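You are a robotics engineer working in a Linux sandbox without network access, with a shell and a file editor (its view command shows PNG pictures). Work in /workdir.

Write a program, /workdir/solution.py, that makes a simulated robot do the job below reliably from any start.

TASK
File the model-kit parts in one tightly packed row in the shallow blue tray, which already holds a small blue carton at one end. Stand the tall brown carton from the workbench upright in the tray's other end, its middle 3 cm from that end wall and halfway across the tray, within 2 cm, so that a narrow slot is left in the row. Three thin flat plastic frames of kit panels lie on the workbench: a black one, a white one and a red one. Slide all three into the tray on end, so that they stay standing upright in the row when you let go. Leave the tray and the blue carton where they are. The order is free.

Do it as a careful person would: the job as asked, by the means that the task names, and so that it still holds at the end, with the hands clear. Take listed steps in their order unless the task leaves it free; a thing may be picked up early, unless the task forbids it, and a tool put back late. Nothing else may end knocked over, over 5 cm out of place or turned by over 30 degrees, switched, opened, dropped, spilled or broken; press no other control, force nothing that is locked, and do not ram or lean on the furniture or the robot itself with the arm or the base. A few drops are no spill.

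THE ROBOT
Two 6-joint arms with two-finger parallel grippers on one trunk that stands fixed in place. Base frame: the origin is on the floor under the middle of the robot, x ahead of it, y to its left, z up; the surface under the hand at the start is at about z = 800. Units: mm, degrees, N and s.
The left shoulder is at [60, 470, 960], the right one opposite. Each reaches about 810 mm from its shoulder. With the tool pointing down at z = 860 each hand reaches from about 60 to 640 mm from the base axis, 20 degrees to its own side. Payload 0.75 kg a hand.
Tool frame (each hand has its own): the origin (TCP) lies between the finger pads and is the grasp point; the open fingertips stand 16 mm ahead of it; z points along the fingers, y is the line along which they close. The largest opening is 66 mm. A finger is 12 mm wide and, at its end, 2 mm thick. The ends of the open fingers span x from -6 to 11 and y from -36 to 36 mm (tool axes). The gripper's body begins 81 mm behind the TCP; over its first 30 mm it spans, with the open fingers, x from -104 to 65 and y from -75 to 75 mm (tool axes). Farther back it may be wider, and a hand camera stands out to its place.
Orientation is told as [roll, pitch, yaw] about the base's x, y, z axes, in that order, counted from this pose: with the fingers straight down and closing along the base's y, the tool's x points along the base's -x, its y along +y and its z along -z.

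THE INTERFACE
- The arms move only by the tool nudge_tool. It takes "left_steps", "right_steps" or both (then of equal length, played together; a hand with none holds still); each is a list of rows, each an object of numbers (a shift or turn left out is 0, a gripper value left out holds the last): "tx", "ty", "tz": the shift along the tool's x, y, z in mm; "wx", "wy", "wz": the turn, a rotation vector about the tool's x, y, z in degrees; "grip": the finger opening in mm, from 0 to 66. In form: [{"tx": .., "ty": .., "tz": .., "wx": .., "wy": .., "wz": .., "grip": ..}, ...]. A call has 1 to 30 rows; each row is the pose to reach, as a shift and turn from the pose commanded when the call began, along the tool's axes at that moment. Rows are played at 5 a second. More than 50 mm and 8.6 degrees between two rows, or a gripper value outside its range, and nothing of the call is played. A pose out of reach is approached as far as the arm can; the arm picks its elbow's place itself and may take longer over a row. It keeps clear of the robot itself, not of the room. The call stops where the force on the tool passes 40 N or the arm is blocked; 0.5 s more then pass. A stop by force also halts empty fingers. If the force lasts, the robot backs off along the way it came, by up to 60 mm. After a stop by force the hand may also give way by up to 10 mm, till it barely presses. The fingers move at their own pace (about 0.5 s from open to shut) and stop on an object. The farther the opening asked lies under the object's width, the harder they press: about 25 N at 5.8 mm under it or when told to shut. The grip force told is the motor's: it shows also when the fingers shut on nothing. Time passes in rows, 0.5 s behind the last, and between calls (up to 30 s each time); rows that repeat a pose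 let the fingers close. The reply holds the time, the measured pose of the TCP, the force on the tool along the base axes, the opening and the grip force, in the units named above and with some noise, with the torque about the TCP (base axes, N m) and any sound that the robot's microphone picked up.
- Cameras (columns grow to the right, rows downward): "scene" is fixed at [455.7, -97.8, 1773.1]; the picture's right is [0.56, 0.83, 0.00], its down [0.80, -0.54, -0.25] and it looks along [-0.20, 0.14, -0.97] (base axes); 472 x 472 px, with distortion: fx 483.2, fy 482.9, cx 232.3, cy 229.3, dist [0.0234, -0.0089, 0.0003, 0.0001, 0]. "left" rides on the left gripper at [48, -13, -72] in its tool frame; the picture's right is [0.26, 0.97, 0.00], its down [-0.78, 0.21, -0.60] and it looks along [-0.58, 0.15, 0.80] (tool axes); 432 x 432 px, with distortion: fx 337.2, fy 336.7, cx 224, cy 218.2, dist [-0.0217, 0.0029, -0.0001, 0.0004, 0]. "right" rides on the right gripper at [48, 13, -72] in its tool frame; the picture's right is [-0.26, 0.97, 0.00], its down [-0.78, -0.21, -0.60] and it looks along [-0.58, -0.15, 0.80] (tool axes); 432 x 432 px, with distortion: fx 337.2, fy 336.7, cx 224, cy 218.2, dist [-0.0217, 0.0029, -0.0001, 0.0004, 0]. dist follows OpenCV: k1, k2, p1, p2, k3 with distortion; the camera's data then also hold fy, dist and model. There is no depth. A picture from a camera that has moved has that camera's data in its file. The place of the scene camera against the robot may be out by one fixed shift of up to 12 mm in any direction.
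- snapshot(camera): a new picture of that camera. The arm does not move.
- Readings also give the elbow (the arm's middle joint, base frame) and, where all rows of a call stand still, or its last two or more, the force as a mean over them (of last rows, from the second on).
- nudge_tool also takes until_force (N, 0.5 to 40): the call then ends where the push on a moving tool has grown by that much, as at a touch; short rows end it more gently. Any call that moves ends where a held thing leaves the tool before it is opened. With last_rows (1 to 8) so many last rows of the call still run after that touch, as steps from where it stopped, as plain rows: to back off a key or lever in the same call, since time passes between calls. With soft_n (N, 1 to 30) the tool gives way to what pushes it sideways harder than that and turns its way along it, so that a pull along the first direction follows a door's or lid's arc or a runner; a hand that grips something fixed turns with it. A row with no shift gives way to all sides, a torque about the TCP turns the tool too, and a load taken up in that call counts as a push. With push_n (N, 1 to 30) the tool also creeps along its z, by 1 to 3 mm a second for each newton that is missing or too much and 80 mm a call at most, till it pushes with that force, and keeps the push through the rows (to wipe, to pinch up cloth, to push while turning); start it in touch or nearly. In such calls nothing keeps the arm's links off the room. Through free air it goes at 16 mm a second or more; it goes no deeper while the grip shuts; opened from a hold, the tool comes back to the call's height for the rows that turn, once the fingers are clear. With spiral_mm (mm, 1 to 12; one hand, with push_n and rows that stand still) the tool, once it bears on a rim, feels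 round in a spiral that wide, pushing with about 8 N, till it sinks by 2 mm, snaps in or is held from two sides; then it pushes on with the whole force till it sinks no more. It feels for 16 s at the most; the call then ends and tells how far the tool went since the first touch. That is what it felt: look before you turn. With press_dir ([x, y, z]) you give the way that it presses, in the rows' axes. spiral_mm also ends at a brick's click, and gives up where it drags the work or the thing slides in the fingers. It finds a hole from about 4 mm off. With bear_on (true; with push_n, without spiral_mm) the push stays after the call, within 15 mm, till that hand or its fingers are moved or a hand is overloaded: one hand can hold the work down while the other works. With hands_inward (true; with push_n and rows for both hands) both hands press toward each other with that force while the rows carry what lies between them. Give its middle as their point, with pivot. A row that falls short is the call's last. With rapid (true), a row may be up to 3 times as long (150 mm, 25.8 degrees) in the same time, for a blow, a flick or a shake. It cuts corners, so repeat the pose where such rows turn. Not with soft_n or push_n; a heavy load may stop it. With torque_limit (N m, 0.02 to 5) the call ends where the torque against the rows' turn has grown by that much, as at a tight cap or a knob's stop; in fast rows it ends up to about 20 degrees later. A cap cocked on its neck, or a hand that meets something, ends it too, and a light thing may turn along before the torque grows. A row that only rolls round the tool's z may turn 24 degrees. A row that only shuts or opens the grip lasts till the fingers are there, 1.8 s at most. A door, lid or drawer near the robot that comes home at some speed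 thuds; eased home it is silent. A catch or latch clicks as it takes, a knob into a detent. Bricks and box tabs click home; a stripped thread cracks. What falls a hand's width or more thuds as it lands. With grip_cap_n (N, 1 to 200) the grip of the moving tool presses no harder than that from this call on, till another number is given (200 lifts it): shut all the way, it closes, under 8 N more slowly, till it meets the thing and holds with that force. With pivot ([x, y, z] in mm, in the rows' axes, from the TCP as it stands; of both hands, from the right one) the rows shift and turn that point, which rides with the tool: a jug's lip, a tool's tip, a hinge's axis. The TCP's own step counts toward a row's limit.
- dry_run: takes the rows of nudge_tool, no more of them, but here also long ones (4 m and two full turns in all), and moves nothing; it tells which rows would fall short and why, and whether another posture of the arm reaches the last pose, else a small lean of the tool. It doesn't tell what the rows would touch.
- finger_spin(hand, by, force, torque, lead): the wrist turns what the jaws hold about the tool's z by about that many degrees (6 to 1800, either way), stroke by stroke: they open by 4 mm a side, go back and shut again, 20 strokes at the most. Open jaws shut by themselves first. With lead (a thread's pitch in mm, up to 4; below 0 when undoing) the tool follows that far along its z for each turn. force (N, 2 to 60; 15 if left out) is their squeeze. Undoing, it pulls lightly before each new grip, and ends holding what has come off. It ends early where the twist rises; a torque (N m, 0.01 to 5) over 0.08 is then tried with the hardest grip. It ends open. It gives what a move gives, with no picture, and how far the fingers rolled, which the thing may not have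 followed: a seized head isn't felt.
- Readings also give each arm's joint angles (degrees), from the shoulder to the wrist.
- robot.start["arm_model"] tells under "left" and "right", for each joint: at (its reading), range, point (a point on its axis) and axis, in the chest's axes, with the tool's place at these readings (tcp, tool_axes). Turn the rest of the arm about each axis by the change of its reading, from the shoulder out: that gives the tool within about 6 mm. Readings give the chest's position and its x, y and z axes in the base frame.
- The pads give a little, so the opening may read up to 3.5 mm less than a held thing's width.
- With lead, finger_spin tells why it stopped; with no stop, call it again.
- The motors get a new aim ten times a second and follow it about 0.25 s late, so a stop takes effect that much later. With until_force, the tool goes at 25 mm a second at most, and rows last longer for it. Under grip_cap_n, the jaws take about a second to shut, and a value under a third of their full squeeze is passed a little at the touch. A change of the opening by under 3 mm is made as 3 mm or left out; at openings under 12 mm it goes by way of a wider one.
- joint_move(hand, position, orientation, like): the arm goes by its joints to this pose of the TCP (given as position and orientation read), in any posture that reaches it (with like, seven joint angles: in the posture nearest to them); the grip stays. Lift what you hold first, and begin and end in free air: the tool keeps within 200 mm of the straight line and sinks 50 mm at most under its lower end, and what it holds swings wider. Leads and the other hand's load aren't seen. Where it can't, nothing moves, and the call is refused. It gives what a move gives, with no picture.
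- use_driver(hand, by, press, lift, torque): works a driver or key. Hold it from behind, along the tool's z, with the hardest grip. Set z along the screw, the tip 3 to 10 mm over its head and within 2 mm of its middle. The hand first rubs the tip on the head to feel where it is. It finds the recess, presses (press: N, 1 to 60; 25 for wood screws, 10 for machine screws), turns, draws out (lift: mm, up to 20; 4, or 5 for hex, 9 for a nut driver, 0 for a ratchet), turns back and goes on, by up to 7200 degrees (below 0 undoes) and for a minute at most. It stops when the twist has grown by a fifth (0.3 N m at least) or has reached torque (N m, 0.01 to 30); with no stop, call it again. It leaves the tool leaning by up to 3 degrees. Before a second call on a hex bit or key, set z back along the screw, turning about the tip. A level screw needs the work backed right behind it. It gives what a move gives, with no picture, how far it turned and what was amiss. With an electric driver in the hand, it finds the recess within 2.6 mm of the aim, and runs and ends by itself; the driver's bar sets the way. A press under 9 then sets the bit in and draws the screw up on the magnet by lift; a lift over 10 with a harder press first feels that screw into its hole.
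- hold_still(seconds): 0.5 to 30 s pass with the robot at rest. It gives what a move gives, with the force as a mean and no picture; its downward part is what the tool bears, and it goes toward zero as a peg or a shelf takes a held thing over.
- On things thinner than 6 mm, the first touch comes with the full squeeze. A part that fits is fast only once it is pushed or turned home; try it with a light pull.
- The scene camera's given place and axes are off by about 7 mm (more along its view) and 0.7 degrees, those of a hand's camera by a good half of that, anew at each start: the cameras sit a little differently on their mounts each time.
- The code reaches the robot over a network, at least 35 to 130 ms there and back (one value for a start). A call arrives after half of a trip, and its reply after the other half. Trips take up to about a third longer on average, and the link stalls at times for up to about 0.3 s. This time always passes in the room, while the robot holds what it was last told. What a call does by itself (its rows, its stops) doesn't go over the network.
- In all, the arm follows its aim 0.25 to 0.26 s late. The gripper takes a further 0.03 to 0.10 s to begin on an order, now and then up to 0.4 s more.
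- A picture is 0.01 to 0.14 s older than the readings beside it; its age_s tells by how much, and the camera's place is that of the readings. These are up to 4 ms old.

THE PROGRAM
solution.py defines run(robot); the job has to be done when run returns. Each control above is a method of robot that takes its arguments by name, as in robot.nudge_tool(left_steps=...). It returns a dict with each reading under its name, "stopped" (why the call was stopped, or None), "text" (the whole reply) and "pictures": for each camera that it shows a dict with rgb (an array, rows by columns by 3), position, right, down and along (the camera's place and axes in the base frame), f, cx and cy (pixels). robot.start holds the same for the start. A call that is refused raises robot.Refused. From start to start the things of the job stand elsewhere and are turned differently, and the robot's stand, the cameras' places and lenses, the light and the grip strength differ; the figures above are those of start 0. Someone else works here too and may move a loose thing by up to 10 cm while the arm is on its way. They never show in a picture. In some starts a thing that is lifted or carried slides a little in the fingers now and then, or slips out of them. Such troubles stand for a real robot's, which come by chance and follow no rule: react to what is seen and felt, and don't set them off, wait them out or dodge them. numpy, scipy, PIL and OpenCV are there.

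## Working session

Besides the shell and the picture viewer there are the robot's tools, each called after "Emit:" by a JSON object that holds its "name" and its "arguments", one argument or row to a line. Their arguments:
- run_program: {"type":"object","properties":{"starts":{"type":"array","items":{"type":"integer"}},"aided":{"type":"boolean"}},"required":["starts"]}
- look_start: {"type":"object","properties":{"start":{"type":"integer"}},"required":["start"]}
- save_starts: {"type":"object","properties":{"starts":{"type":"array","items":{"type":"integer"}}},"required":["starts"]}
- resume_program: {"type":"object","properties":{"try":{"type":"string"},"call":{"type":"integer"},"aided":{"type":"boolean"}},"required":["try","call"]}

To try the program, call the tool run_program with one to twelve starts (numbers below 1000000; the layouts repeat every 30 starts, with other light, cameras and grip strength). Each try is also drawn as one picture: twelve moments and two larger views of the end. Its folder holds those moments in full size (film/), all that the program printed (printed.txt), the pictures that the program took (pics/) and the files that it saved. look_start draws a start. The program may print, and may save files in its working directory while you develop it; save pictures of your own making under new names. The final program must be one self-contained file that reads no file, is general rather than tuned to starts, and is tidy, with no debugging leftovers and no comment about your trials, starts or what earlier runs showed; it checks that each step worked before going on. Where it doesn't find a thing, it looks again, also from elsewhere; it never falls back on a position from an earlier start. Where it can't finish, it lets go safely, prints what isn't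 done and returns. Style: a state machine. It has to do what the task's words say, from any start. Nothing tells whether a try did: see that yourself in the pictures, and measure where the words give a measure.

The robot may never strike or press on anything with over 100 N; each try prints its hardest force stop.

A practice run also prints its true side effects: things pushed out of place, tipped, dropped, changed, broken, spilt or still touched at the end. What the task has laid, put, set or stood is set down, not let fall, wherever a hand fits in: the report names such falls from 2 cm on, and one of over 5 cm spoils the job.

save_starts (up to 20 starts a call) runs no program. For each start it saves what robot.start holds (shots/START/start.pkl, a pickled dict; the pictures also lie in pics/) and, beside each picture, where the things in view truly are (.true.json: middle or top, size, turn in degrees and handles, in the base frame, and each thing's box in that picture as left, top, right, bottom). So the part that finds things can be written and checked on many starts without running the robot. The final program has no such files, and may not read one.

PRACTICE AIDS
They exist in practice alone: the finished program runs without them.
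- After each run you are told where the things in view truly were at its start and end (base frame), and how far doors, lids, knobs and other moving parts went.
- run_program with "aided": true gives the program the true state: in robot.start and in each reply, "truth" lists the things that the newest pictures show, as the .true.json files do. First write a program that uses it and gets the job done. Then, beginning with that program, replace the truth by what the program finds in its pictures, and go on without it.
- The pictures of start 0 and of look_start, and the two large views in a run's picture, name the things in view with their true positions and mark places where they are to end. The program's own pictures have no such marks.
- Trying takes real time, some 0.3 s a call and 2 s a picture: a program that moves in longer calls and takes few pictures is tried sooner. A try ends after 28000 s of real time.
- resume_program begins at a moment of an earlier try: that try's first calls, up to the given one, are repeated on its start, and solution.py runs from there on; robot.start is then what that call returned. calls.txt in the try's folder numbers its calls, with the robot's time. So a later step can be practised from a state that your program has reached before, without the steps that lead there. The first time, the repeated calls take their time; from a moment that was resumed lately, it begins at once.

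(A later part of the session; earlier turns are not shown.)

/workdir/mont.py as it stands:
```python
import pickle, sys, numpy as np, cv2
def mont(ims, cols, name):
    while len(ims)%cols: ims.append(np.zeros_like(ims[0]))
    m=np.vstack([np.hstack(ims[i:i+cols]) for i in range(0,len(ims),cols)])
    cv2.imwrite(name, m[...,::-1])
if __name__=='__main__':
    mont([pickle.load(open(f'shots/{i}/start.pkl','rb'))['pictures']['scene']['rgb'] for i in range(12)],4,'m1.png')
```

Emit:
{"name": "run_program", "arguments": {
  "starts": [100,101,102,103,104,105,106,107,108,109,110,111],
  "aided": false
}}

```text
start 100: the program ran to its end; ended at 584 s after 390 calls; force stops 0; side effects: none; picture: runs/039_start100/film.png
truly, at the start (base frame, mm): box of model ballast middle [311.0, 230.0, 845.0], turned 0.0 degrees; sprue of kit panels middle [289.0, -190.0, 801.0], turned 41.0 degrees; helping-hands stand middle [650.0, 36.0, 851.0], turned -92.0 degrees; sprue of kit panels middle [263.0, 94.0, 801.0], turned 121.0 degrees; sprue of kit panels middle [300.0, 327.0, 801.0], turned -105.0 degrees; box of model diodes middle [400.0, -80.0, 839.0], turned -90.0 degrees; parts tray middle [400.0, -50.0, 812.0], turned -90.0 degrees; small craft mat middle [554.0, -122.0, 803.0], turned -90.0 degrees; magnifier middle [569.0, 34.0, 856.0], turned to -0.2 degrees (shut -5.0, open 95.0); magnifier wing nut middle [625.0, 30.0, 886.0], turned to 0.0 degrees (shut -180.0, open 90.0); clip wing nut middle [647.0, -13.0, 895.0], turned to 0.0 degrees (shut -180.0, open 90.0); clip arm middle [664.0, -24.0, 921.0], turned to -0.0 degrees (shut -60.0, open 60.0); wired light strip middle [676.0, -32.0, 947.0], turned -97.0 degrees; crocodile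 clip middle [674.0, -27.0, 927.0], turned to -0.1 degrees (shut 0.0, open 26.0); blue strip lead middle [654.0, -88.0, 846.0]; notched model roof middle [570.0, 300.0, 810.0], turned -84.0 degrees
truly, at the end (base frame, mm): box of model ballast middle [404.0, -12.0, 849.0], turned 0.0 degrees; sprue of kit panels middle [404.0, -39.0, 849.0], turned 180.0 degrees; helping-hands stand middle [650.0, 36.0, 851.0], turned -92.0 degrees; sprue of kit panels middle [405.0, -42.0, 849.0], turned 0.0 degrees; sprue of kit panels middle [405.0, -45.0, 849.0], turned 179.0 degrees; model wall panel middle [410.0, -750.0, 801.0], turned -90.0 degrees; model entrance steps middle [530.0, 460.0, 806.0], turned -86.0 degrees; sponge middle [290.0, -830.0, 816.0]; wire spool middle [608.0, -729.0, 815.0], turned 60.0 degrees
truly, parts that move: magnifier turns from -5 (shut) to 95 (open) degrees: -0.2 at the start, -0.2 to -0.2 on the way, -0.2 at the end; magnifier wing nut turns from -180 (shut) to 90 (open) degrees: 0 at the start, 0 to 0 on the way, 0 at the end; clip wing nut turns from -180 (shut) to 90 (open) degrees: 0 at the start, 0 to 0 on the way, 0 at the end; clip arm turns from -60 (shut) to 60 (open) degrees: -0 at the start, -0 to -0 on the way, -0 at the end; crocodile clip turns from 0 (shut) to 26 (open) degrees: -0.1 at the start, -0.1 to -0.1 on the way, -0.1 at the end; spare clamp pin turns from -50 (shut) to 50 (open) degrees: -0 at the start, -0 to -0 on the way, -0 at the end; spare-clamp wing nut turns from -180 (shut) to 90 (open) degrees: -0 at the start, -0 to -0 on the way, -0 at the end; stand cross bar turns from -60 (shut) to 60 (open) degrees: -0 at the start, -0 to -0 on the way, -0 at the end
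APPROACH: the left camera does not show the brown one where it was
The row is complete.

start 101: the program ran to its end; ended at 645 s after 435 calls; force stops 0; side effects: none; picture: runs/039_start101/film.png
truly, at the start (base frame, mm): box of model ballast middle [372.0, 110.0, 845.0], turned 0.0 degrees; parts tray top [400.0, -100.0, 804.0], turned -90.0 degrees; sprue of kit panels middle [317.0, -279.0, 801.0], turned 89.0 degrees; helping-hands stand middle [650.0, -14.0, 851.0], turned -92.0 degrees; sprue of kit panels middle [325.0, 21.0, 801.0], turned 88.0 degrees; sprue of kit panels middle [308.0, 219.0, 801.0], turned 6.0 degrees; box of model diodes middle [400.0, -130.0, 839.0], turned -90.0 degrees; parts tray middle [400.0, -100.0, 812.0], turned -90.0 degrees; magnifier middle [569.0, -16.0, 856.0], turned to -0.2 degrees (shut -5.0, open 95.0); small craft mat middle [554.0, -172.0, 803.0], turned -90.0 degrees; spare clamp pin middle [629.0, 69.0, 851.0], turned to -0.0 degrees (shut -50.0, open 50.0); magnifier wing nut middle [625.0, -20.0, 886.0], turned to 0.0 degrees (shut -180.0, open 90.0); spare-clamp wing nut middle [639.0, 69.0, 863.0], turned to -0.0 degrees (shut -180.0, open 90.0); notched model roof middle [570.0, 250.0, 810.0], turned -84.0 degrees; clip wing nut middle [647.0, -63.0, 895.0], turned to 0.0 degrees (shut -180.0, open 90.0); clip arm middle [664.0, -74.0, 921.0], turned to -0.0 degrees (shut -60.0, open 60.0)
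truly, at the end (base frame, mm): box of model ballast middle [402.0, -64.0, 849.0], turned 0.0 degrees; sprue of kit panels middle [401.0, -94.0, 849.0], turned 0.0 degrees; helping-hands stand middle [650.0, -14.0, 851.0], turned -92.0 degrees; sprue of kit panels middle [403.0, -91.0, 849.0], turned 0.0 degrees; sprue of kit panels middle [400.0, -97.0, 849.0], turned -180.0 degrees; model wall panel middle [410.0, -800.0, 801.0], turned -90.0 degrees; model entrance steps middle [530.0, 410.0, 806.0], turned -86.0 degrees; sponge middle [290.0, -880.0, 816.0]
truly, parts that move: magnifier turns from -5 (shut) to 95 (open) degrees: -0.2 at the start, -0.2 to -0.2 on the way, -0.2 at the end; spare clamp pin turns from -50 (shut) to 50 (open) degrees: -0 at the start, -0 to -0 on the way, -0 at the end; magnifier wing nut turns from -180 (shut) to 90 (open) degrees: 0 at the start, 0 to 0 on the way, 0 at the end; spare-clamp wing nut turns from -180 (shut) to 90 (open) degrees: -0 at the start, -0 to -0 on the way, -0 at the end; clip wing nut turns from -180 (shut) to 90 (open) degrees: 0 at the start, 0 to 0 on the way, 0 at the end; clip arm turns from -60 (shut) to 60 (open) degrees: -0 at the start, -0 to -0 on the way, -0 at the end; crocodile clip turns from 0 (shut) to 26 (open) degrees: -0.1 at the start, -0.1 to -0.1 on the way, -0.1 at the end; stand cross bar turns from -60 (shut) to 60 (open) degrees: -0 at the start, -0 to -0 on the way, -0 at the end
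OFFER_FRAME: stopped in row 10 (right hand): the held thing left the tool
GRASP: the red frame sits badly in the fingers
RECOVER: stopped in row 1 (right hand): the held thing left the tool
APPROACH: the right camera does not show the red one where it was
The row is complete.

start 102: the program ran to its end; ended at 513 s after 379 calls; force stops 0; side effects: none; picture: runs/039_start102/film.png
truly, at the start (base frame, mm): box of model ballast middle [410.0, 184.0, 845.0], turned 0.0 degrees; parts tray top [450.0, -50.0, 804.0], turned -90.0 degrees; sprue of kit panels middle [452.0, -194.0, 801.0], turned -110.0 degrees; helping-hands stand middle [700.0, 36.0, 851.0], turned -92.0 degrees; sprue of kit panels middle [300.0, 85.0, 801.0], turned 37.0 degrees; sprue of kit panels middle [445.0, 305.0, 801.0], turned -121.0 degrees; box of model diodes middle [450.0, -80.0, 839.0], turned -90.0 degrees; parts tray middle [450.0, -50.0, 812.0], turned -90.0 degrees; small craft mat middle [604.0, -122.0, 803.0], turned -90.0 degrees; magnifier middle [619.0, 34.0, 856.0], turned to -0.2 degrees (shut -5.0, open 95.0); magnifier wing nut middle [675.0, 30.0, 886.0], turned to 0.0 degrees (shut -180.0, open 90.0); clip wing nut middle [697.0, -13.0, 895.0], turned to 0.0 degrees (shut -180.0, open 90.0); yellow strip lead middle [714.0, -151.0, 881.0]; clip arm middle [714.0, -24.0, 921.0], turned to -0.0 degrees (shut -60.0, open 60.0); blue strip lead middle [704.0, -89.0, 846.0]; wired light strip middle [726.0, -32.0, 947.0], turned -97.0 degrees
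truly, at the end (base frame, mm): box of model ballast middle [451.0, -14.0, 849.0], turned 0.0 degrees; sprue of kit panels middle [450.0, -40.0, 849.0], turned 0.0 degrees; helping-hands stand middle [700.0, 36.0, 851.0], turned -92.0 degrees; sprue of kit panels middle [448.0, -43.0, 849.0], turned 180.0 degrees; sprue of kit panels middle [449.0, -47.0, 849.0], turned 180.0 degrees; model wall panel middle [460.0, -750.0, 801.0], turned -90.0 degrees; sponge middle [340.0, -830.0, 816.0]; model entrance steps middle [580.0, 460.0, 806.0], turned -86.0 degrees
truly, parts that move: magnifier turns from -5 (shut) to 95 (open) degrees: -0.2 at the start, -0.2 to -0.2 on the way, -0.2 at the end; magnifier wing nut turns from -180 (shut) to 90 (open) degrees: 0 at the start, 0 to 0 on the way, 0 at the end; clip wing nut turns from -180 (shut) to 90 (open) degrees: 0 at the start, 0 to 0 on the way, 0 at the end; clip arm turns from -60 (shut) to 60 (open) degrees: -0 at the start, -0 to -0 on the way, -0 at the end; spare clamp pin turns from -50 (shut) to 50 (open) degrees: -0 at the start, -0 to -0 on the way, -0 at the end; spare-clamp wing nut turns from -180 (shut) to 90 (open) degrees: -0 at the start, -0 to -0 on the way, -0 at the end; stand cross bar turns from -60 (shut) to 60 (open) degrees: -0 at the start, -0 to -0 on the way, -0 at the end; bar wing nut turns from -180 (shut) to 90 (open) degrees: -0 at the start, -0 to -0 on the way, -0 at the end
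OFFER_FRAME: stopped in row 4 (right hand): the held thing left the tool
The row is complete.

start 103: the program ran to its end; ended at 542 s after 348 calls; force stops 0; side effects: none; picture: runs/039_start103/film.png
truly, at the start (base frame, mm): box of model ballast middle [386.0, 160.0, 845.0], turned 0.0 degrees; parts tray top [400.0, -100.0, 804.0], turned -90.0 degrees; sprue of kit panels middle [267.0, -382.0, 801.0], turned 67.0 degrees; helping-hands stand middle [650.0, -14.0, 851.0], turned -92.0 degrees; sprue of kit panels middle [323.0, 20.0, 801.0], turned -106.0 degrees; sprue of kit panels middle [263.0, 156.0, 801.0], turned -104.0 degrees; box of model diodes middle [400.0, -130.0, 839.0], turned -90.0 degrees; parts tray middle [400.0, -100.0, 812.0], turned -90.0 degrees; small craft mat middle [554.0, -172.0, 803.0], turned -90.0 degrees; yellow strip lead middle [664.0, -201.0, 881.0]; magnifier middle [569.0, -16.0, 856.0], turned to -0.2 degrees (shut -5.0, open 95.0); pliers handle middle [644.0, -264.0, 828.0], turned to 34.0 degrees (shut 0.0, open 50.0); blue strip lead middle [654.0, -138.0, 846.0]; clip wing nut middle [647.0, -63.0, 895.0], turned to 0.0 degrees (shut -180.0, open 90.0); clip arm middle [664.0, -74.0, 921.0], turned to -0.0 degrees (shut -60.0, open 60.0); wired light strip middle [676.0, -82.0, 947.0], turned -97.0 degrees
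truly, at the end (base frame, mm): box of model ballast middle [402.0, -64.0, 849.0], turned -1.0 degrees; sprue of kit panels middle [398.0, -97.0, 849.0], turned 0.0 degrees; helping-hands stand middle [650.0, -14.0, 851.0], turned -92.0 degrees; sprue of kit panels middle [399.0, -90.0, 849.0], turned 180.0 degrees; sprue of kit panels middle [398.0, -93.0, 849.0], turned 0.0 degrees; model wall panel middle [410.0, -800.0, 801.0], turned -90.0 degrees; sponge middle [290.0, -880.0, 816.0]
truly, parts that move: magnifier turns from -5 (shut) to 95 (open) degrees: -0.2 at the start, -0.2 to -0.2 on the way, -0.2 at the end; pliers handle turns from 0 (shut) to 50 (open) degrees: 34 at the start, 34 to 34 on the way, 34 at the end; clip wing nut turns from -180 (shut) to 90 (open) degrees: 0 at the start, 0 to 0 on the way, 0 at the end; clip arm turns from -60 (shut) to 60 (open) degrees: -0 at the start, -0 to -0 on the way, -0 at the end; spare clamp pin turns from -50 (shut) to 50 (open) degrees: -0 at the start, -0 to -0 on the way, -0 at the end; spare-clamp wing nut turns from -180 (shut) to 90 (open) degrees: -0 at the start, -0 to -0 on the way, -0 at the end; magnifier wing nut turns from -180 (shut) to 90 (open) degrees: 0 at the start, 0 to 0 on the way, 0 at the end; stand cross bar turns from -60 (shut) to 60 (open) degrees: -0 at the start, -0 to -0 on the way, -0 at the end
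SLIDE_FRAME: stopped in row 1 (right hand): the held thing left the tool
APPROACH: the right camera does not show the black one where it was
The row is complete.

start 104: the program ran to its end; ended at 530 s after 384 calls; force stops 0; side effects: none; picture: runs/039_start104/film.png
truly, at the start (base frame, mm): box of model ballast middle [461.0, 127.0, 845.0], turned 0.0 degrees; parts tray top [450.0, 0.0, 804.0], turned -90.0 degrees; sprue of kit panels middle [380.0, -293.0, 801.0], turned -163.0 degrees; helping-hands stand middle [700.0, 86.0, 851.0], turned -91.0 degrees; sprue of kit panels middle [416.0, 232.0, 801.0], turned 144.0 degrees; sprue of kit panels middle [373.0, 328.0, 801.0], turned -93.0 degrees; box of model diodes middle [450.0, -30.0, 839.0], turned -90.0 degrees; parts tray middle [450.0, 0.0, 812.0], turned -90.0 degrees; small craft mat middle [604.0, -72.0, 803.0], turned -90.0 degrees; magnifier middle [619.0, 85.0, 856.0], turned to -0.2 degrees (shut -5.0, open 95.0); notched model roof middle [620.0, 350.0, 810.0], turned -84.0 degrees; spare clamp pin middle [679.0, 169.0, 851.0], turned to -0.0 degrees (shut -50.0, open 50.0); spare-clamp wing nut middle [689.0, 169.0, 863.0], turned to -0.0 degrees (shut -180.0, open 90.0); magnifier wing nut middle [675.0, 81.0, 886.0], turned to 0.0 degrees (shut -180.0, open 90.0); clip wing nut middle [697.0, 37.0, 895.0], turned to 0.0 degrees (shut -180.0, open 90.0); clip arm middle [714.0, 26.0, 921.0], turned to -0.0 degrees (shut -60.0, open 60.0)
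truly, at the end (base frame, mm): box of model ballast middle [454.0, 36.0, 849.0], turned -1.0 degrees; sprue of kit panels middle [454.0, 9.0, 849.0], turned -1.0 degrees; helping-hands stand middle [700.0, 86.0, 851.0], turned -91.0 degrees; sprue of kit panels middle [454.0, 6.0, 849.0], turned -1.0 degrees; sprue of kit panels middle [454.0, 3.0, 849.0], turned 179.0 degrees; model wall panel middle [460.0, -700.0, 801.0], turned -90.0 degrees; sponge middle [340.0, -780.0, 816.0]; model entrance steps middle [580.0, 510.0, 806.0], turned -86.0 degrees; model platform panel middle [460.0, -860.0, 801.0], turned -90.0 degrees
truly, parts that move: magnifier turns from -5 (shut) to 95 (open) degrees: -0.2 at the start, -0.2 to -0.2 on the way, -0.2 at the end; spare clamp pin turns from -50 (shut) to 50 (open) degrees: -0 at the start, -0 to -0 on the way, -0 at the end; spare-clamp wing nut turns from -180 (shut) to 90 (open) degrees: -0 at the start, -0 to -0 on the way, -0 at the end; magnifier wing nut turns from -180 (shut) to 90 (open) degrees: 0 at the start, 0 to 0 on the way, 0 at the end; clip wing nut turns from -180 (shut) to 90 (open) degrees: 0 at the start, 0 to 0 on the way, 0 at the end; clip arm turns from -60 (shut) to 60 (open) degrees: -0 at the start, -0 to -0 on the way, -0 at the end; crocodile clip turns from 0 (shut) to 26 (open) degrees: -0.1 at the start, -0.1 to -0.1 on the way, -0.1 at the end; stand cross bar turns from -60 (shut) to 60 (open) degrees: -0 at the start, -0 to -0 on the way, -0 at the end
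APPROACH: the left camera does not show the red one where it was
The row is complete.

start 105: the program ran to its end; ended at 527 s after 368 calls; force stops 0; side effects: none; picture: runs/039_start105/film.png
truly, at the start (base frame, mm): box of model ballast middle [359.0, 200.0, 845.0], turned 0.0 degrees; parts tray top [400.0, 0.0, 804.0], turned -90.0 degrees; sprue of kit panels middle [299.0, -260.0, 801.0], turned -9.0 degrees; helping-hands stand middle [650.0, 86.0, 851.0], turned -91.0 degrees; sprue of kit panels middle [277.0, 96.0, 801.0], turned -81.0 degrees; sprue of kit panels middle [279.0, 298.0, 801.0], turned -8.0 degrees; box of model diodes middle [400.0, -30.0, 839.0], turned -90.0 degrees; parts tray middle [400.0, 0.0, 812.0], turned -90.0 degrees; small craft mat middle [554.0, -72.0, 803.0], turned -90.0 degrees; magnifier middle [569.0, 85.0, 856.0], turned to -0.2 degrees (shut -5.0, open 95.0); clip wing nut middle [647.0, 37.0, 895.0], turned to 0.0 degrees (shut -180.0, open 90.0); magnifier wing nut middle [625.0, 81.0, 886.0], turned to 0.0 degrees (shut -180.0, open 90.0); clip arm middle [664.0, 26.0, 921.0], turned to -0.0 degrees (shut -60.0, open 60.0); wired light strip middle [676.0, 18.0, 947.0], turned -97.0 degrees; yellow strip lead middle [665.0, -101.0, 881.0]; crocodile clip middle [674.0, 24.0, 927.0], turned to -0.1 degrees (shut 0.0, open 26.0)
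truly, at the end (base frame, mm): box of model ballast middle [404.0, 39.0, 849.0], turned 0.0 degrees; sprue of kit panels middle [398.0, 9.0, 849.0], turned -180.0 degrees; helping-hands stand middle [650.0, 86.0, 851.0], turned -91.0 degrees; sprue of kit panels middle [405.0, 12.0, 849.0], turned -180.0 degrees; sprue of kit panels middle [405.0, 4.0, 849.0], turned 180.0 degrees; model wall panel middle [410.0, -700.0, 801.0], turned -90.0 degrees; sponge middle [290.0, -780.0, 816.0]; wire spool middle [609.0, -679.0, 815.0], turned 60.0 degrees; model platform panel middle [410.0, -860.0, 801.0], turned -90.0 degrees; art brush middle [500.0, -820.0, 805.0], turned -92.0 degrees; notched model roof middle [570.0, 350.0, 810.0], turned -84.0 degrees; art brush middle [530.0, -820.0, 805.0], turned -87.0 degrees
truly, parts that move: magnifier turns from -5 (shut) to 95 (open) degrees: -0.2 at the start, -0.2 to -0.2 on the way, -0.2 at the end; clip wing nut turns from -180 (shut) to 90 (open) degrees: 0 at the start, 0 to 0 on the way, 0 at the end; magnifier wing nut turns from -180 (shut) to 90 (open) degrees: 0 at the start, 0 to 0 on the way, 0 at the end; clip arm turns from -60 (shut) to 60 (open) degrees: -0 at the start, -0 to -0 on the way, -0 at the end; crocodile clip turns from 0 (shut) to 26 (open) degrees: -0.1 at the start, -0.1 to -0.1 on the way, -0.1 at the end; spare clamp pin turns from -50 (shut) to 50 (open) degrees: -0 at the start, -0 to -0 on the way, -0 at the end; spare-clamp wing nut turns from -180 (shut) to 90 (open) degrees: -0 at the start, -0 to -0 on the way, -0 at the end; stand cross bar turns from -60 (shut) to 60 (open) degrees: -0 at the start, -0 to -0 on the way, -0 at the end
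APPROACH: the right camera does not show the black one where it was
The row is complete.

start 106: the program ran to its end; ended at 515 s after 375 calls; force stops 0; side effects: none; picture: runs/039_start106/film.png
truly, at the start (base frame, mm): box of model ballast middle [414.0, 134.0, 845.0], turned 0.0 degrees; parts tray top [450.0, -50.0, 804.0], turned -90.0 degrees; sprue of kit panels middle [335.0, -78.0, 801.0], turned 115.0 degrees; helping-hands stand middle [700.0, 36.0, 851.0], turned -92.0 degrees; sprue of kit panels middle [310.0, 213.0, 801.0], turned -77.0 degrees; sprue of kit panels middle [383.0, 316.0, 801.0], turned -127.0 degrees; box of model diodes middle [450.0, -80.0, 839.0], turned -90.0 degrees; parts tray middle [450.0, -50.0, 812.0], turned -90.0 degrees; small craft mat middle [604.0, -122.0, 803.0], turned -90.0 degrees; magnifier middle [619.0, 34.0, 856.0], turned to -0.2 degrees (shut -5.0, open 95.0); magnifier wing nut middle [675.0, 30.0, 886.0], turned to 0.0 degrees (shut -180.0, open 90.0); clip wing nut middle [697.0, -13.0, 895.0], turned to 0.0 degrees (shut -180.0, open 90.0); clip arm middle [714.0, -24.0, 921.0], turned to -0.0 degrees (shut -60.0, open 60.0); wired light strip middle [726.0, -32.0, 947.0], turned -97.0 degrees; blue strip lead middle [704.0, -89.0, 846.0]; yellow strip lead middle [714.0, -151.0, 881.0]
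truly, at the end (base frame, mm): box of model ballast middle [453.0, -13.0, 849.0], turned 0.0 degrees; sprue of kit panels middle [454.0, -39.0, 849.0], turned 0.0 degrees; helping-hands stand middle [700.0, 36.0, 851.0], turned -92.0 degrees; sprue of kit panels middle [455.0, -42.0, 849.0], turned 180.0 degrees; sprue of kit panels middle [453.0, -47.0, 849.0], turned 179.0 degrees; model wall panel middle [460.0, -750.0, 801.0], turned -90.0 degrees; sponge middle [340.0, -830.0, 816.0]; model entrance steps middle [580.0, 460.0, 806.0], turned -86.0 degrees
truly, parts that move: magnifier turns from -5 (shut) to 95 (open) degrees: -0.2 at the start, -0.2 to -0.2 on the way, -0.2 at the end; magnifier wing nut turns from -180 (shut) to 90 (open) degrees: 0 at the start, 0 to 0 on the way, 0 at the end; clip wing nut turns from -180 (shut) to 90 (open) degrees: 0 at the start, 0 to 0 on the way, 0 at the end; clip arm turns from -60 (shut) to 60 (open) degrees: -0 at the start, -0 to -0 on the way, -0 at the end; spare clamp pin turns from -50 (shut) to 50 (open) degrees: -0 at the start, -0 to -0 on the way, -0 at the end; spare-clamp wing nut turns from -180 (shut) to 90 (open) degrees: -0 at the start, -0 to -0 on the way, -0 at the end; stand cross bar turns from -60 (shut) to 60 (open) degrees: -0 at the start, -0 to -0 on the way, -0 at the end; bar wing nut turns from -180 (shut) to 90 (open) degrees: -0 at the start, -0 to -0 on the way, -0 at the end
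The row is complete.

start 107: the program ran to its end; ended at 503 s after 373 calls; force stops 0; side effects: none; picture: runs/039_start107/film.png
truly, at the start (base frame, mm): box of model ballast middle [448.0, 97.0, 845.0], turned 0.0 degrees; parts tray top [400.0, -100.0, 804.0], turned -90.0 degrees; sprue of kit panels middle [403.0, -258.0, 801.0], turned -149.0 degrees; helping-hands stand middle [650.0, -14.0, 851.0], turned -92.0 degrees; sprue of kit panels middle [311.0, 31.0, 801.0], turned 18.0 degrees; sprue of kit panels middle [335.0, 286.0, 801.0], turned 44.0 degrees; box of model diodes middle [400.0, -130.0, 839.0], turned -90.0 degrees; parts tray middle [400.0, -100.0, 812.0], turned -90.0 degrees; notched model roof middle [570.0, 250.0, 810.0], turned -84.0 degrees; magnifier middle [569.0, -16.0, 856.0], turned to -0.2 degrees (shut -5.0, open 95.0); spare clamp pin middle [629.0, 69.0, 851.0], turned to -0.0 degrees (shut -50.0, open 50.0); spare-clamp wing nut middle [639.0, 69.0, 863.0], turned to -0.0 degrees (shut -180.0, open 90.0); small craft mat middle [554.0, -172.0, 803.0], turned -90.0 degrees; magnifier wing nut middle [625.0, -20.0, 886.0], turned to 0.0 degrees (shut -180.0, open 90.0); model entrance steps middle [530.0, 410.0, 806.0], turned -86.0 degrees; yellow strip lead middle [664.0, -201.0, 881.0]
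truly, at the end (base frame, mm): box of model ballast middle [402.0, -63.0, 849.0], turned -1.0 degrees; sprue of kit panels middle [402.0, -90.0, 849.0], turned -1.0 degrees; helping-hands stand middle [650.0, -14.0, 851.0], turned -92.0 degrees; sprue of kit panels middle [402.0, -93.0, 849.0], turned -1.0 degrees; sprue of kit panels middle [403.0, -97.0, 849.0], turned -1.0 degrees; model wall panel middle [410.0, -800.0, 801.0], turned -90.0 degrees; model entrance steps middle [530.0, 410.0, 806.0], turned -86.0 degrees; sponge middle [290.0, -880.0, 816.0]; soldering iron cord middle [651.0, 630.0, 805.0]
truly, parts that move: magnifier turns from -5 (shut) to 95 (open) degrees: -0.2 at the start, -0.2 to -0.2 on the way, -0.2 at the end; spare clamp pin turns from -50 (shut) to 50 (open) degrees: -0 at the start, -0 to -0 on the way, -0 at the end; spare-clamp wing nut turns from -180 (shut) to 90 (open) degrees: -0 at the start, -0 to -0 on the way, -0 at the end; magnifier wing nut turns from -180 (shut) to 90 (open) degrees: 0 at the start, 0 to 0 on the way, 0 at the end; clip arm turns from -60 (shut) to 60 (open) degrees: -0 at the start, -0 to -0 on the way, -0 at the end; clip wing nut turns from -180 (shut) to 90 (open) degrees: 0 at the start, 0 to 0 on the way, 0 at the end; crocodile clip turns from 0 (shut) to 26 (open) degrees: -0.1 at the start, -0.1 to -0.1 on the way, -0.1 at the end; stand cross bar turns from -60 (shut) to 60 (open) degrees: -0 at the start, -0 to -0 on the way, -0 at the end
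The row is complete.

start 108: the program ran to its end; ended at 454 s after 337 calls; force stops 0; side effects: none; picture: runs/039_start108/film.png
truly, at the start (base frame, mm): box of model ballast middle [479.0, 75.0, 845.0], turned 0.0 degrees; parts tray top [450.0, -100.0, 804.0], turned -90.0 degrees; sprue of kit panels middle [298.0, -358.0, 801.0], turned 174.0 degrees; helping-hands stand middle [700.0, -14.0, 851.0], turned -91.0 degrees; sprue of kit panels middle [309.0, -23.0, 801.0], turned 57.0 degrees; sprue of kit panels middle [356.0, 123.0, 801.0], turned 63.0 degrees; box of model diodes middle [450.0, -130.0, 839.0], turned -90.0 degrees; parts tray middle [450.0, -100.0, 812.0], turned -90.0 degrees; magnifier middle [619.0, -15.0, 856.0], turned to -0.2 degrees (shut -5.0, open 95.0); magnifier wing nut middle [675.0, -19.0, 886.0], turned to 0.0 degrees (shut -180.0, open 90.0); small craft mat middle [604.0, -172.0, 803.0], turned -90.0 degrees; spare clamp pin middle [679.0, 69.0, 851.0], turned to -0.0 degrees (shut -50.0, open 50.0); spare-clamp wing nut middle [689.0, 69.0, 863.0], turned to -0.0 degrees (shut -180.0, open 90.0); notched model roof middle [620.0, 250.0, 810.0], turned -84.0 degrees; stand cross bar middle [700.0, -3.0, 876.0], turned to -0.0 degrees (shut -60.0, open 60.0); clip wing nut middle [697.0, -63.0, 895.0], turned to 0.0 degrees (shut -180.0, open 90.0)
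truly, at the end (base frame, mm): box of model ballast middle [452.0, -61.0, 849.0], turned 0.0 degrees; sprue of kit panels middle [451.0, -91.0, 849.0], turned 180.0 degrees; helping-hands stand middle [700.0, -14.0, 851.0], turned -91.0 degrees; sprue of kit panels middle [450.0, -88.0, 849.0], turned 0.0 degrees; sprue of kit panels middle [452.0, -95.0, 849.0], turned -1.0 degrees; model wall panel middle [460.0, -800.0, 801.0], turned -90.0 degrees; sponge middle [340.0, -880.0, 816.0]
truly, parts that move: magnifier turns from -5 (shut) to 95 (open) degrees: -0.2 at the start, -0.2 to -0.2 on the way, -0.2 at the end; magnifier wing nut turns from -180 (shut) to 90 (open) degrees: 0 at the start, 0 to 0 on the way, 0 at the end; spare clamp pin turns from -50 (shut) to 50 (open) degrees: -0 at the start, -0 to -0 on the way, -0 at the end; spare-clamp wing nut turns from -180 (shut) to 90 (open) degrees: -0 at the start, -0 to -0 on the way, -0 at the end; stand cross bar turns from -60 (shut) to 60 (open) degrees: -0 at the start, -0 to -0 on the way, -0 at the end; clip wing nut turns from -180 (shut) to 90 (open) degrees: 0 at the start, 0 to 0 on the way, 0 at the end; clip arm turns from -60 (shut) to 60 (open) degrees: -0 at the start, -0 to -0 on the way, -0 at the end; crocodile clip turns from 0 (shut) to 26 (open) degrees: -0.1 at the start, -0.1 to -0.1 on the way, -0.1 at the end
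The row is complete.

start 109: the program ran to its end; ended at 544 s after 397 calls; force stops 0; side effects: none; picture: runs/039_start109/film.png
truly, at the start (base frame, mm): box of model ballast middle [523.0, 198.0, 845.0], turned 0.0 degrees; parts tray top [450.0, 0.0, 804.0], turned -90.0 degrees; sprue of kit panels middle [353.0, -157.0, 801.0], turned -13.0 degrees; helping-hands stand middle [700.0, 86.0, 851.0], turned -92.0 degrees; sprue of kit panels middle [303.0, 157.0, 801.0], turned -71.0 degrees; sprue of kit panels middle [403.0, 355.0, 801.0], turned -110.0 degrees; box of model diodes middle [450.0, -30.0, 839.0], turned -90.0 degrees; parts tray middle [450.0, 0.0, 812.0], turned -90.0 degrees; small craft mat middle [604.0, -72.0, 803.0], turned -90.0 degrees; magnifier middle [619.0, 84.0, 856.0], turned to -0.2 degrees (shut -5.0, open 95.0); magnifier wing nut middle [676.0, 80.0, 886.0], turned to 0.0 degrees (shut -180.0, open 90.0); clip wing nut middle [697.0, 37.0, 895.0], turned to 0.0 degrees (shut -180.0, open 90.0); clip arm middle [714.0, 26.0, 921.0], turned to -0.0 degrees (shut -60.0, open 60.0); blue strip lead middle [704.0, -39.0, 846.0]; yellow strip lead middle [715.0, -101.0, 881.0]; wired light strip middle [726.0, 18.0, 947.0], turned -97.0 degrees
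truly, at the end (base frame, mm): box of model ballast middle [452.0, 37.0, 849.0], turned 0.0 degrees; sprue of kit panels middle [454.0, 10.0, 849.0], turned 180.0 degrees; helping-hands stand middle [700.0, 86.0, 851.0], turned -92.0 degrees; sprue of kit panels middle [453.0, 7.0, 849.0], turned 180.0 degrees; sprue of kit panels middle [453.0, 3.0, 849.0], turned 180.0 degrees; model wall panel middle [460.0, -700.0, 801.0], turned -90.0 degrees; sponge middle [340.0, -780.0, 816.0]; model entrance steps middle [580.0, 510.0, 806.0], turned -86.0 degrees; model platform panel middle [460.0, -860.0, 801.0], turned -90.0 degrees
truly, parts that move: magnifier turns from -5 (shut) to 95 (open) degrees: -0.2 at the start, -0.2 to -0.2 on the way, -0.2 at the end; magnifier wing nut turns from -180 (shut) to 90 (open) degrees: 0 at the start, 0 to 0 on the way, 0 at the end; clip wing nut turns from -180 (shut) to 90 (open) degrees: 0 at the start, 0 to 0 on the way, 0 at the end; clip arm turns from -60 (shut) to 60 (open) degrees: -0 at the start, -0 to -0 on the way, -0 at the end; spare clamp pin turns from -50 (shut) to 50 (open) degrees: -0 at the start, -0 to -0 on the way, -0 at the end; spare-clamp wing nut turns from -180 (shut) to 90 (open) degrees: -0 at the start, -0 to -0 on the way, -0 at the end; stand cross bar turns from -60 (shut) to 60 (open) degrees: -0 at the start, -0 to -0 on the way, -0 at the end; bar wing nut turns from -180 (shut) to 90 (open) degrees: -0 at the start, -0 to -0 on the way, -0 at the end
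OFFER_FRAME: stopped in row 5 (right hand): the held thing left the tool
The row is complete.

start 110: the program ran to its end; ended at 529 s after 384 calls; force stops 0; side effects: none; picture: runs/039_start110/film.png
truly, at the start (base frame, mm): box of model ballast middle [415.0, 83.0, 845.0], turned 0.0 degrees; sprue of kit panels middle [414.0, -204.0, 801.0], turned 64.0 degrees; helping-hands stand middle [650.0, 36.0, 851.0], turned -92.0 degrees; sprue of kit panels middle [285.0, 94.0, 801.0], turned 147.0 degrees; sprue of kit panels middle [348.0, 261.0, 801.0], turned 170.0 degrees; box of model diodes middle [400.0, -80.0, 839.0], turned -90.0 degrees; parts tray middle [400.0, -50.0, 812.0], turned -90.0 degrees; small craft mat middle [554.0, -122.0, 803.0], turned -90.0 degrees; magnifier middle [569.0, 34.0, 856.0], turned to -0.2 degrees (shut -5.0, open 95.0); clip wing nut middle [647.0, -13.0, 895.0], turned to 0.0 degrees (shut -180.0, open 90.0); yellow strip lead middle [664.0, -151.0, 881.0]; clip arm middle [664.0, -24.0, 921.0], turned to -0.0 degrees (shut -60.0, open 60.0); blue strip lead middle [654.0, -88.0, 846.0]; wired light strip middle [676.0, -32.0, 947.0], turned -97.0 degrees; crocodile clip middle [674.0, -27.0, 927.0], turned to -0.1 degrees (shut 0.0, open 26.0); pliers handle middle [644.0, -214.0, 828.0], turned to 34.0 degrees (shut 0.0, open 50.0)
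truly, at the end (base frame, mm): box of model ballast middle [402.0, -13.0, 849.0], turned 0.0 degrees; sprue of kit panels middle [402.0, -40.0, 849.0], turned 180.0 degrees; helping-hands stand middle [650.0, 36.0, 851.0], turned -92.0 degrees; sprue of kit panels middle [399.0, -43.0, 849.0], turned 0.0 degrees; sprue of kit panels middle [403.0, -47.0, 849.0], turned -1.0 degrees; model wall panel middle [410.0, -750.0, 801.0], turned -90.0 degrees; model entrance steps middle [530.0, 460.0, 806.0], turned -86.0 degrees; sponge middle [290.0, -830.0, 816.0]; wire spool middle [608.0, -729.0, 815.0], turned 60.0 degrees
truly, parts that move: magnifier turns from -5 (shut) to 95 (open) degrees: -0.2 at the start, -0.2 to -0.2 on the way, -0.2 at the end; clip wing nut turns from -180 (shut) to 90 (open) degrees: 0 at the start, 0 to 0 on the way, 0 at the end; clip arm turns from -60 (shut) to 60 (open) degrees: -0 at the start, -0 to -0 on the way, -0 at the end; crocodile clip turns from 0 (shut) to 26 (open) degrees: -0.1 at the start, -0.1 to -0.1 on the way, -0.1 at the end; pliers handle turns from 0 (shut) to 50 (open) degrees: 34 at the start, 34 to 34 on the way, 34 at the end; spare-clamp wing nut turns from -180 (shut) to 90 (open) degrees: -0 at the start, -0 to -0 on the way, -0 at the end; spare clamp pin turns from -50 (shut) to 50 (open) degrees: -0 at the start, -0 to -0 on the way, -0 at the end; stand cross bar turns from -60 (shut) to 60 (open) degrees: -0 at the start, -0 to -0 on the way, -0 at the end
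STAND_CARTON: stopped in row 4 (left hand): the held thing left the tool
The row is complete.

start 111: the program ran to its end; ended at 594 s after 402 calls; force stops 0; side effects: none; picture: runs/039_start111/film.png
truly, at the start (base frame, mm): box of model ballast middle [368.0, 122.0, 845.0], turned 0.0 degrees; parts tray top [400.0, 0.0, 804.0], turned -90.0 degrees; sprue of kit panels middle [264.0, -284.0, 801.0], turned -28.0 degrees; helping-hands stand middle [650.0, 86.0, 851.0], turned -92.0 degrees; sprue of kit panels middle [259.0, 137.0, 801.0], turned -130.0 degrees; sprue of kit panels middle [394.0, 255.0, 801.0], turned 53.0 degrees; box of model diodes middle [400.0, -30.0, 839.0], turned -90.0 degrees; parts tray middle [400.0, 0.0, 812.0], turned -90.0 degrees; magnifier middle [569.0, 84.0, 856.0], turned to -0.2 degrees (shut -5.0, open 95.0); magnifier wing nut middle [626.0, 80.0, 886.0], turned to 0.0 degrees (shut -180.0, open 90.0); spare clamp pin middle [629.0, 169.0, 851.0], turned to -0.0 degrees (shut -50.0, open 50.0); spare-clamp wing nut middle [639.0, 169.0, 863.0], turned to -0.0 degrees (shut -180.0, open 90.0); small craft mat middle [554.0, -72.0, 803.0], turned -90.0 degrees; stand cross bar middle [650.0, 97.0, 876.0], turned to -0.0 degrees (shut -60.0, open 60.0); clip wing nut middle [647.0, 37.0, 895.0], turned to 0.0 degrees (shut -180.0, open 90.0); bar wing nut middle [663.0, 104.0, 879.0], turned to -0.0 degrees (shut -180.0, open 90.0)
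truly, at the end (base frame, mm): box of model ballast middle [403.0, 37.0, 849.0], turned -1.0 degrees; sprue of kit panels middle [403.0, 10.0, 849.0], turned 180.0 degrees; helping-hands stand middle [650.0, 86.0, 851.0], turned -92.0 degrees; sprue of kit panels middle [401.0, 7.0, 849.0], turned 180.0 degrees; sprue of kit panels middle [401.0, 3.0, 849.0], turned -1.0 degrees; model wall panel middle [410.0, -700.0, 801.0], turned -90.0 degrees; sponge middle [290.0, -780.0, 816.0]; model entrance steps middle [530.0, 510.0, 806.0], turned -86.0 degrees; wire spool middle [609.0, -679.0, 815.0], turned 60.0 degrees; model platform panel middle [410.0, -860.0, 801.0], turned -90.0 degrees; soldering iron middle [702.0, 535.0, 842.0], turned -90.0 degrees; art brush middle [500.0, -820.0, 805.0], turned -92.0 degrees; green circuit board middle [625.0, 452.0, 801.0], turned -98.0 degrees; notched model roof middle [570.0, 350.0, 810.0], turned -84.0 degrees
truly, parts that move: magnifier turns from -5 (shut) to 95 (open) degrees: -0.2 at the start, -0.2 to -0.2 on the way, -0.2 at the end; magnifier wing nut turns from -180 (shut) to 90 (open) degrees: 0 at the start, 0 to 0 on the way, 0 at the end; spare clamp pin turns from -50 (shut) to 50 (open) degrees: -0 at the start, -0 to -0 on the way, -0 at the end; spare-clamp wing nut turns from -180 (shut) to 90 (open) degrees: -0 at the start, -0 to -0 on the way, -0 at the end; stand cross bar turns from -60 (shut) to 60 (open) degrees: -0 at the start, -0 to -0 on the way, -0 at the end; clip wing nut turns from -180 (shut) to 90 (open) degrees: 0 at the start, 0 to 0 on the way, 0 at the end; bar wing nut turns from -180 (shut) to 90 (open) degrees: -0 at the start, -0 to -0 on the way, -0 at the end; clip arm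 turns from -60 (shut) to 60 (open) degrees: -0 at the start, -0 to -0 on the way, -0 at the end
The row is complete.
```

```bash
cd /workdir && cp solution.py keep/final039.py && cp -r src keep/src039; ls runs/039_start100 runs/039_start100/film; ls runs/039_start100/pics | tail -8; cat > t_end.py <<'E'
import glob,sys,cv2,numpy as np
from mont import mont
ims=[]
for r in sorted(glob.glob(f'runs/{sys.argv[1]}_*')):
    f=sorted(glob.glob(r+'/pics/*right.png'))[-1]
    im=cv2.imread(f)[:,:,::-1].copy()
    cv2.putText(im,r.split('start')[-1]+' '+f.split('/')[-1],(4,18),0,.6,(0,0,0),3); cv2.putText(im,r.split('start')[-1]+' '+f.split('/')[-1],(4,18),0,.6,(255,255,255),1)
    ims.append(im)
mont(ims,4,'/workdir/m1.png')
E
python3 t_end.py 039
```

```text
runs/039_start100:
calls.txt
film
film.png
pics
printed.txt
solution.py

runs/039_start100/film:
00_0s.png
01_31s.png
02_74s.png
03_101s.png
04_144s.png
05_177s.png
06_248s.png
07_294s.png
08_381s.png
09_455s.png
10_565s.png
11_584s.png
411_right.json
411_right.png
421_right.json
421_right.png
428_right.json
428_right.png
431_scene.json
431_scene.png
```

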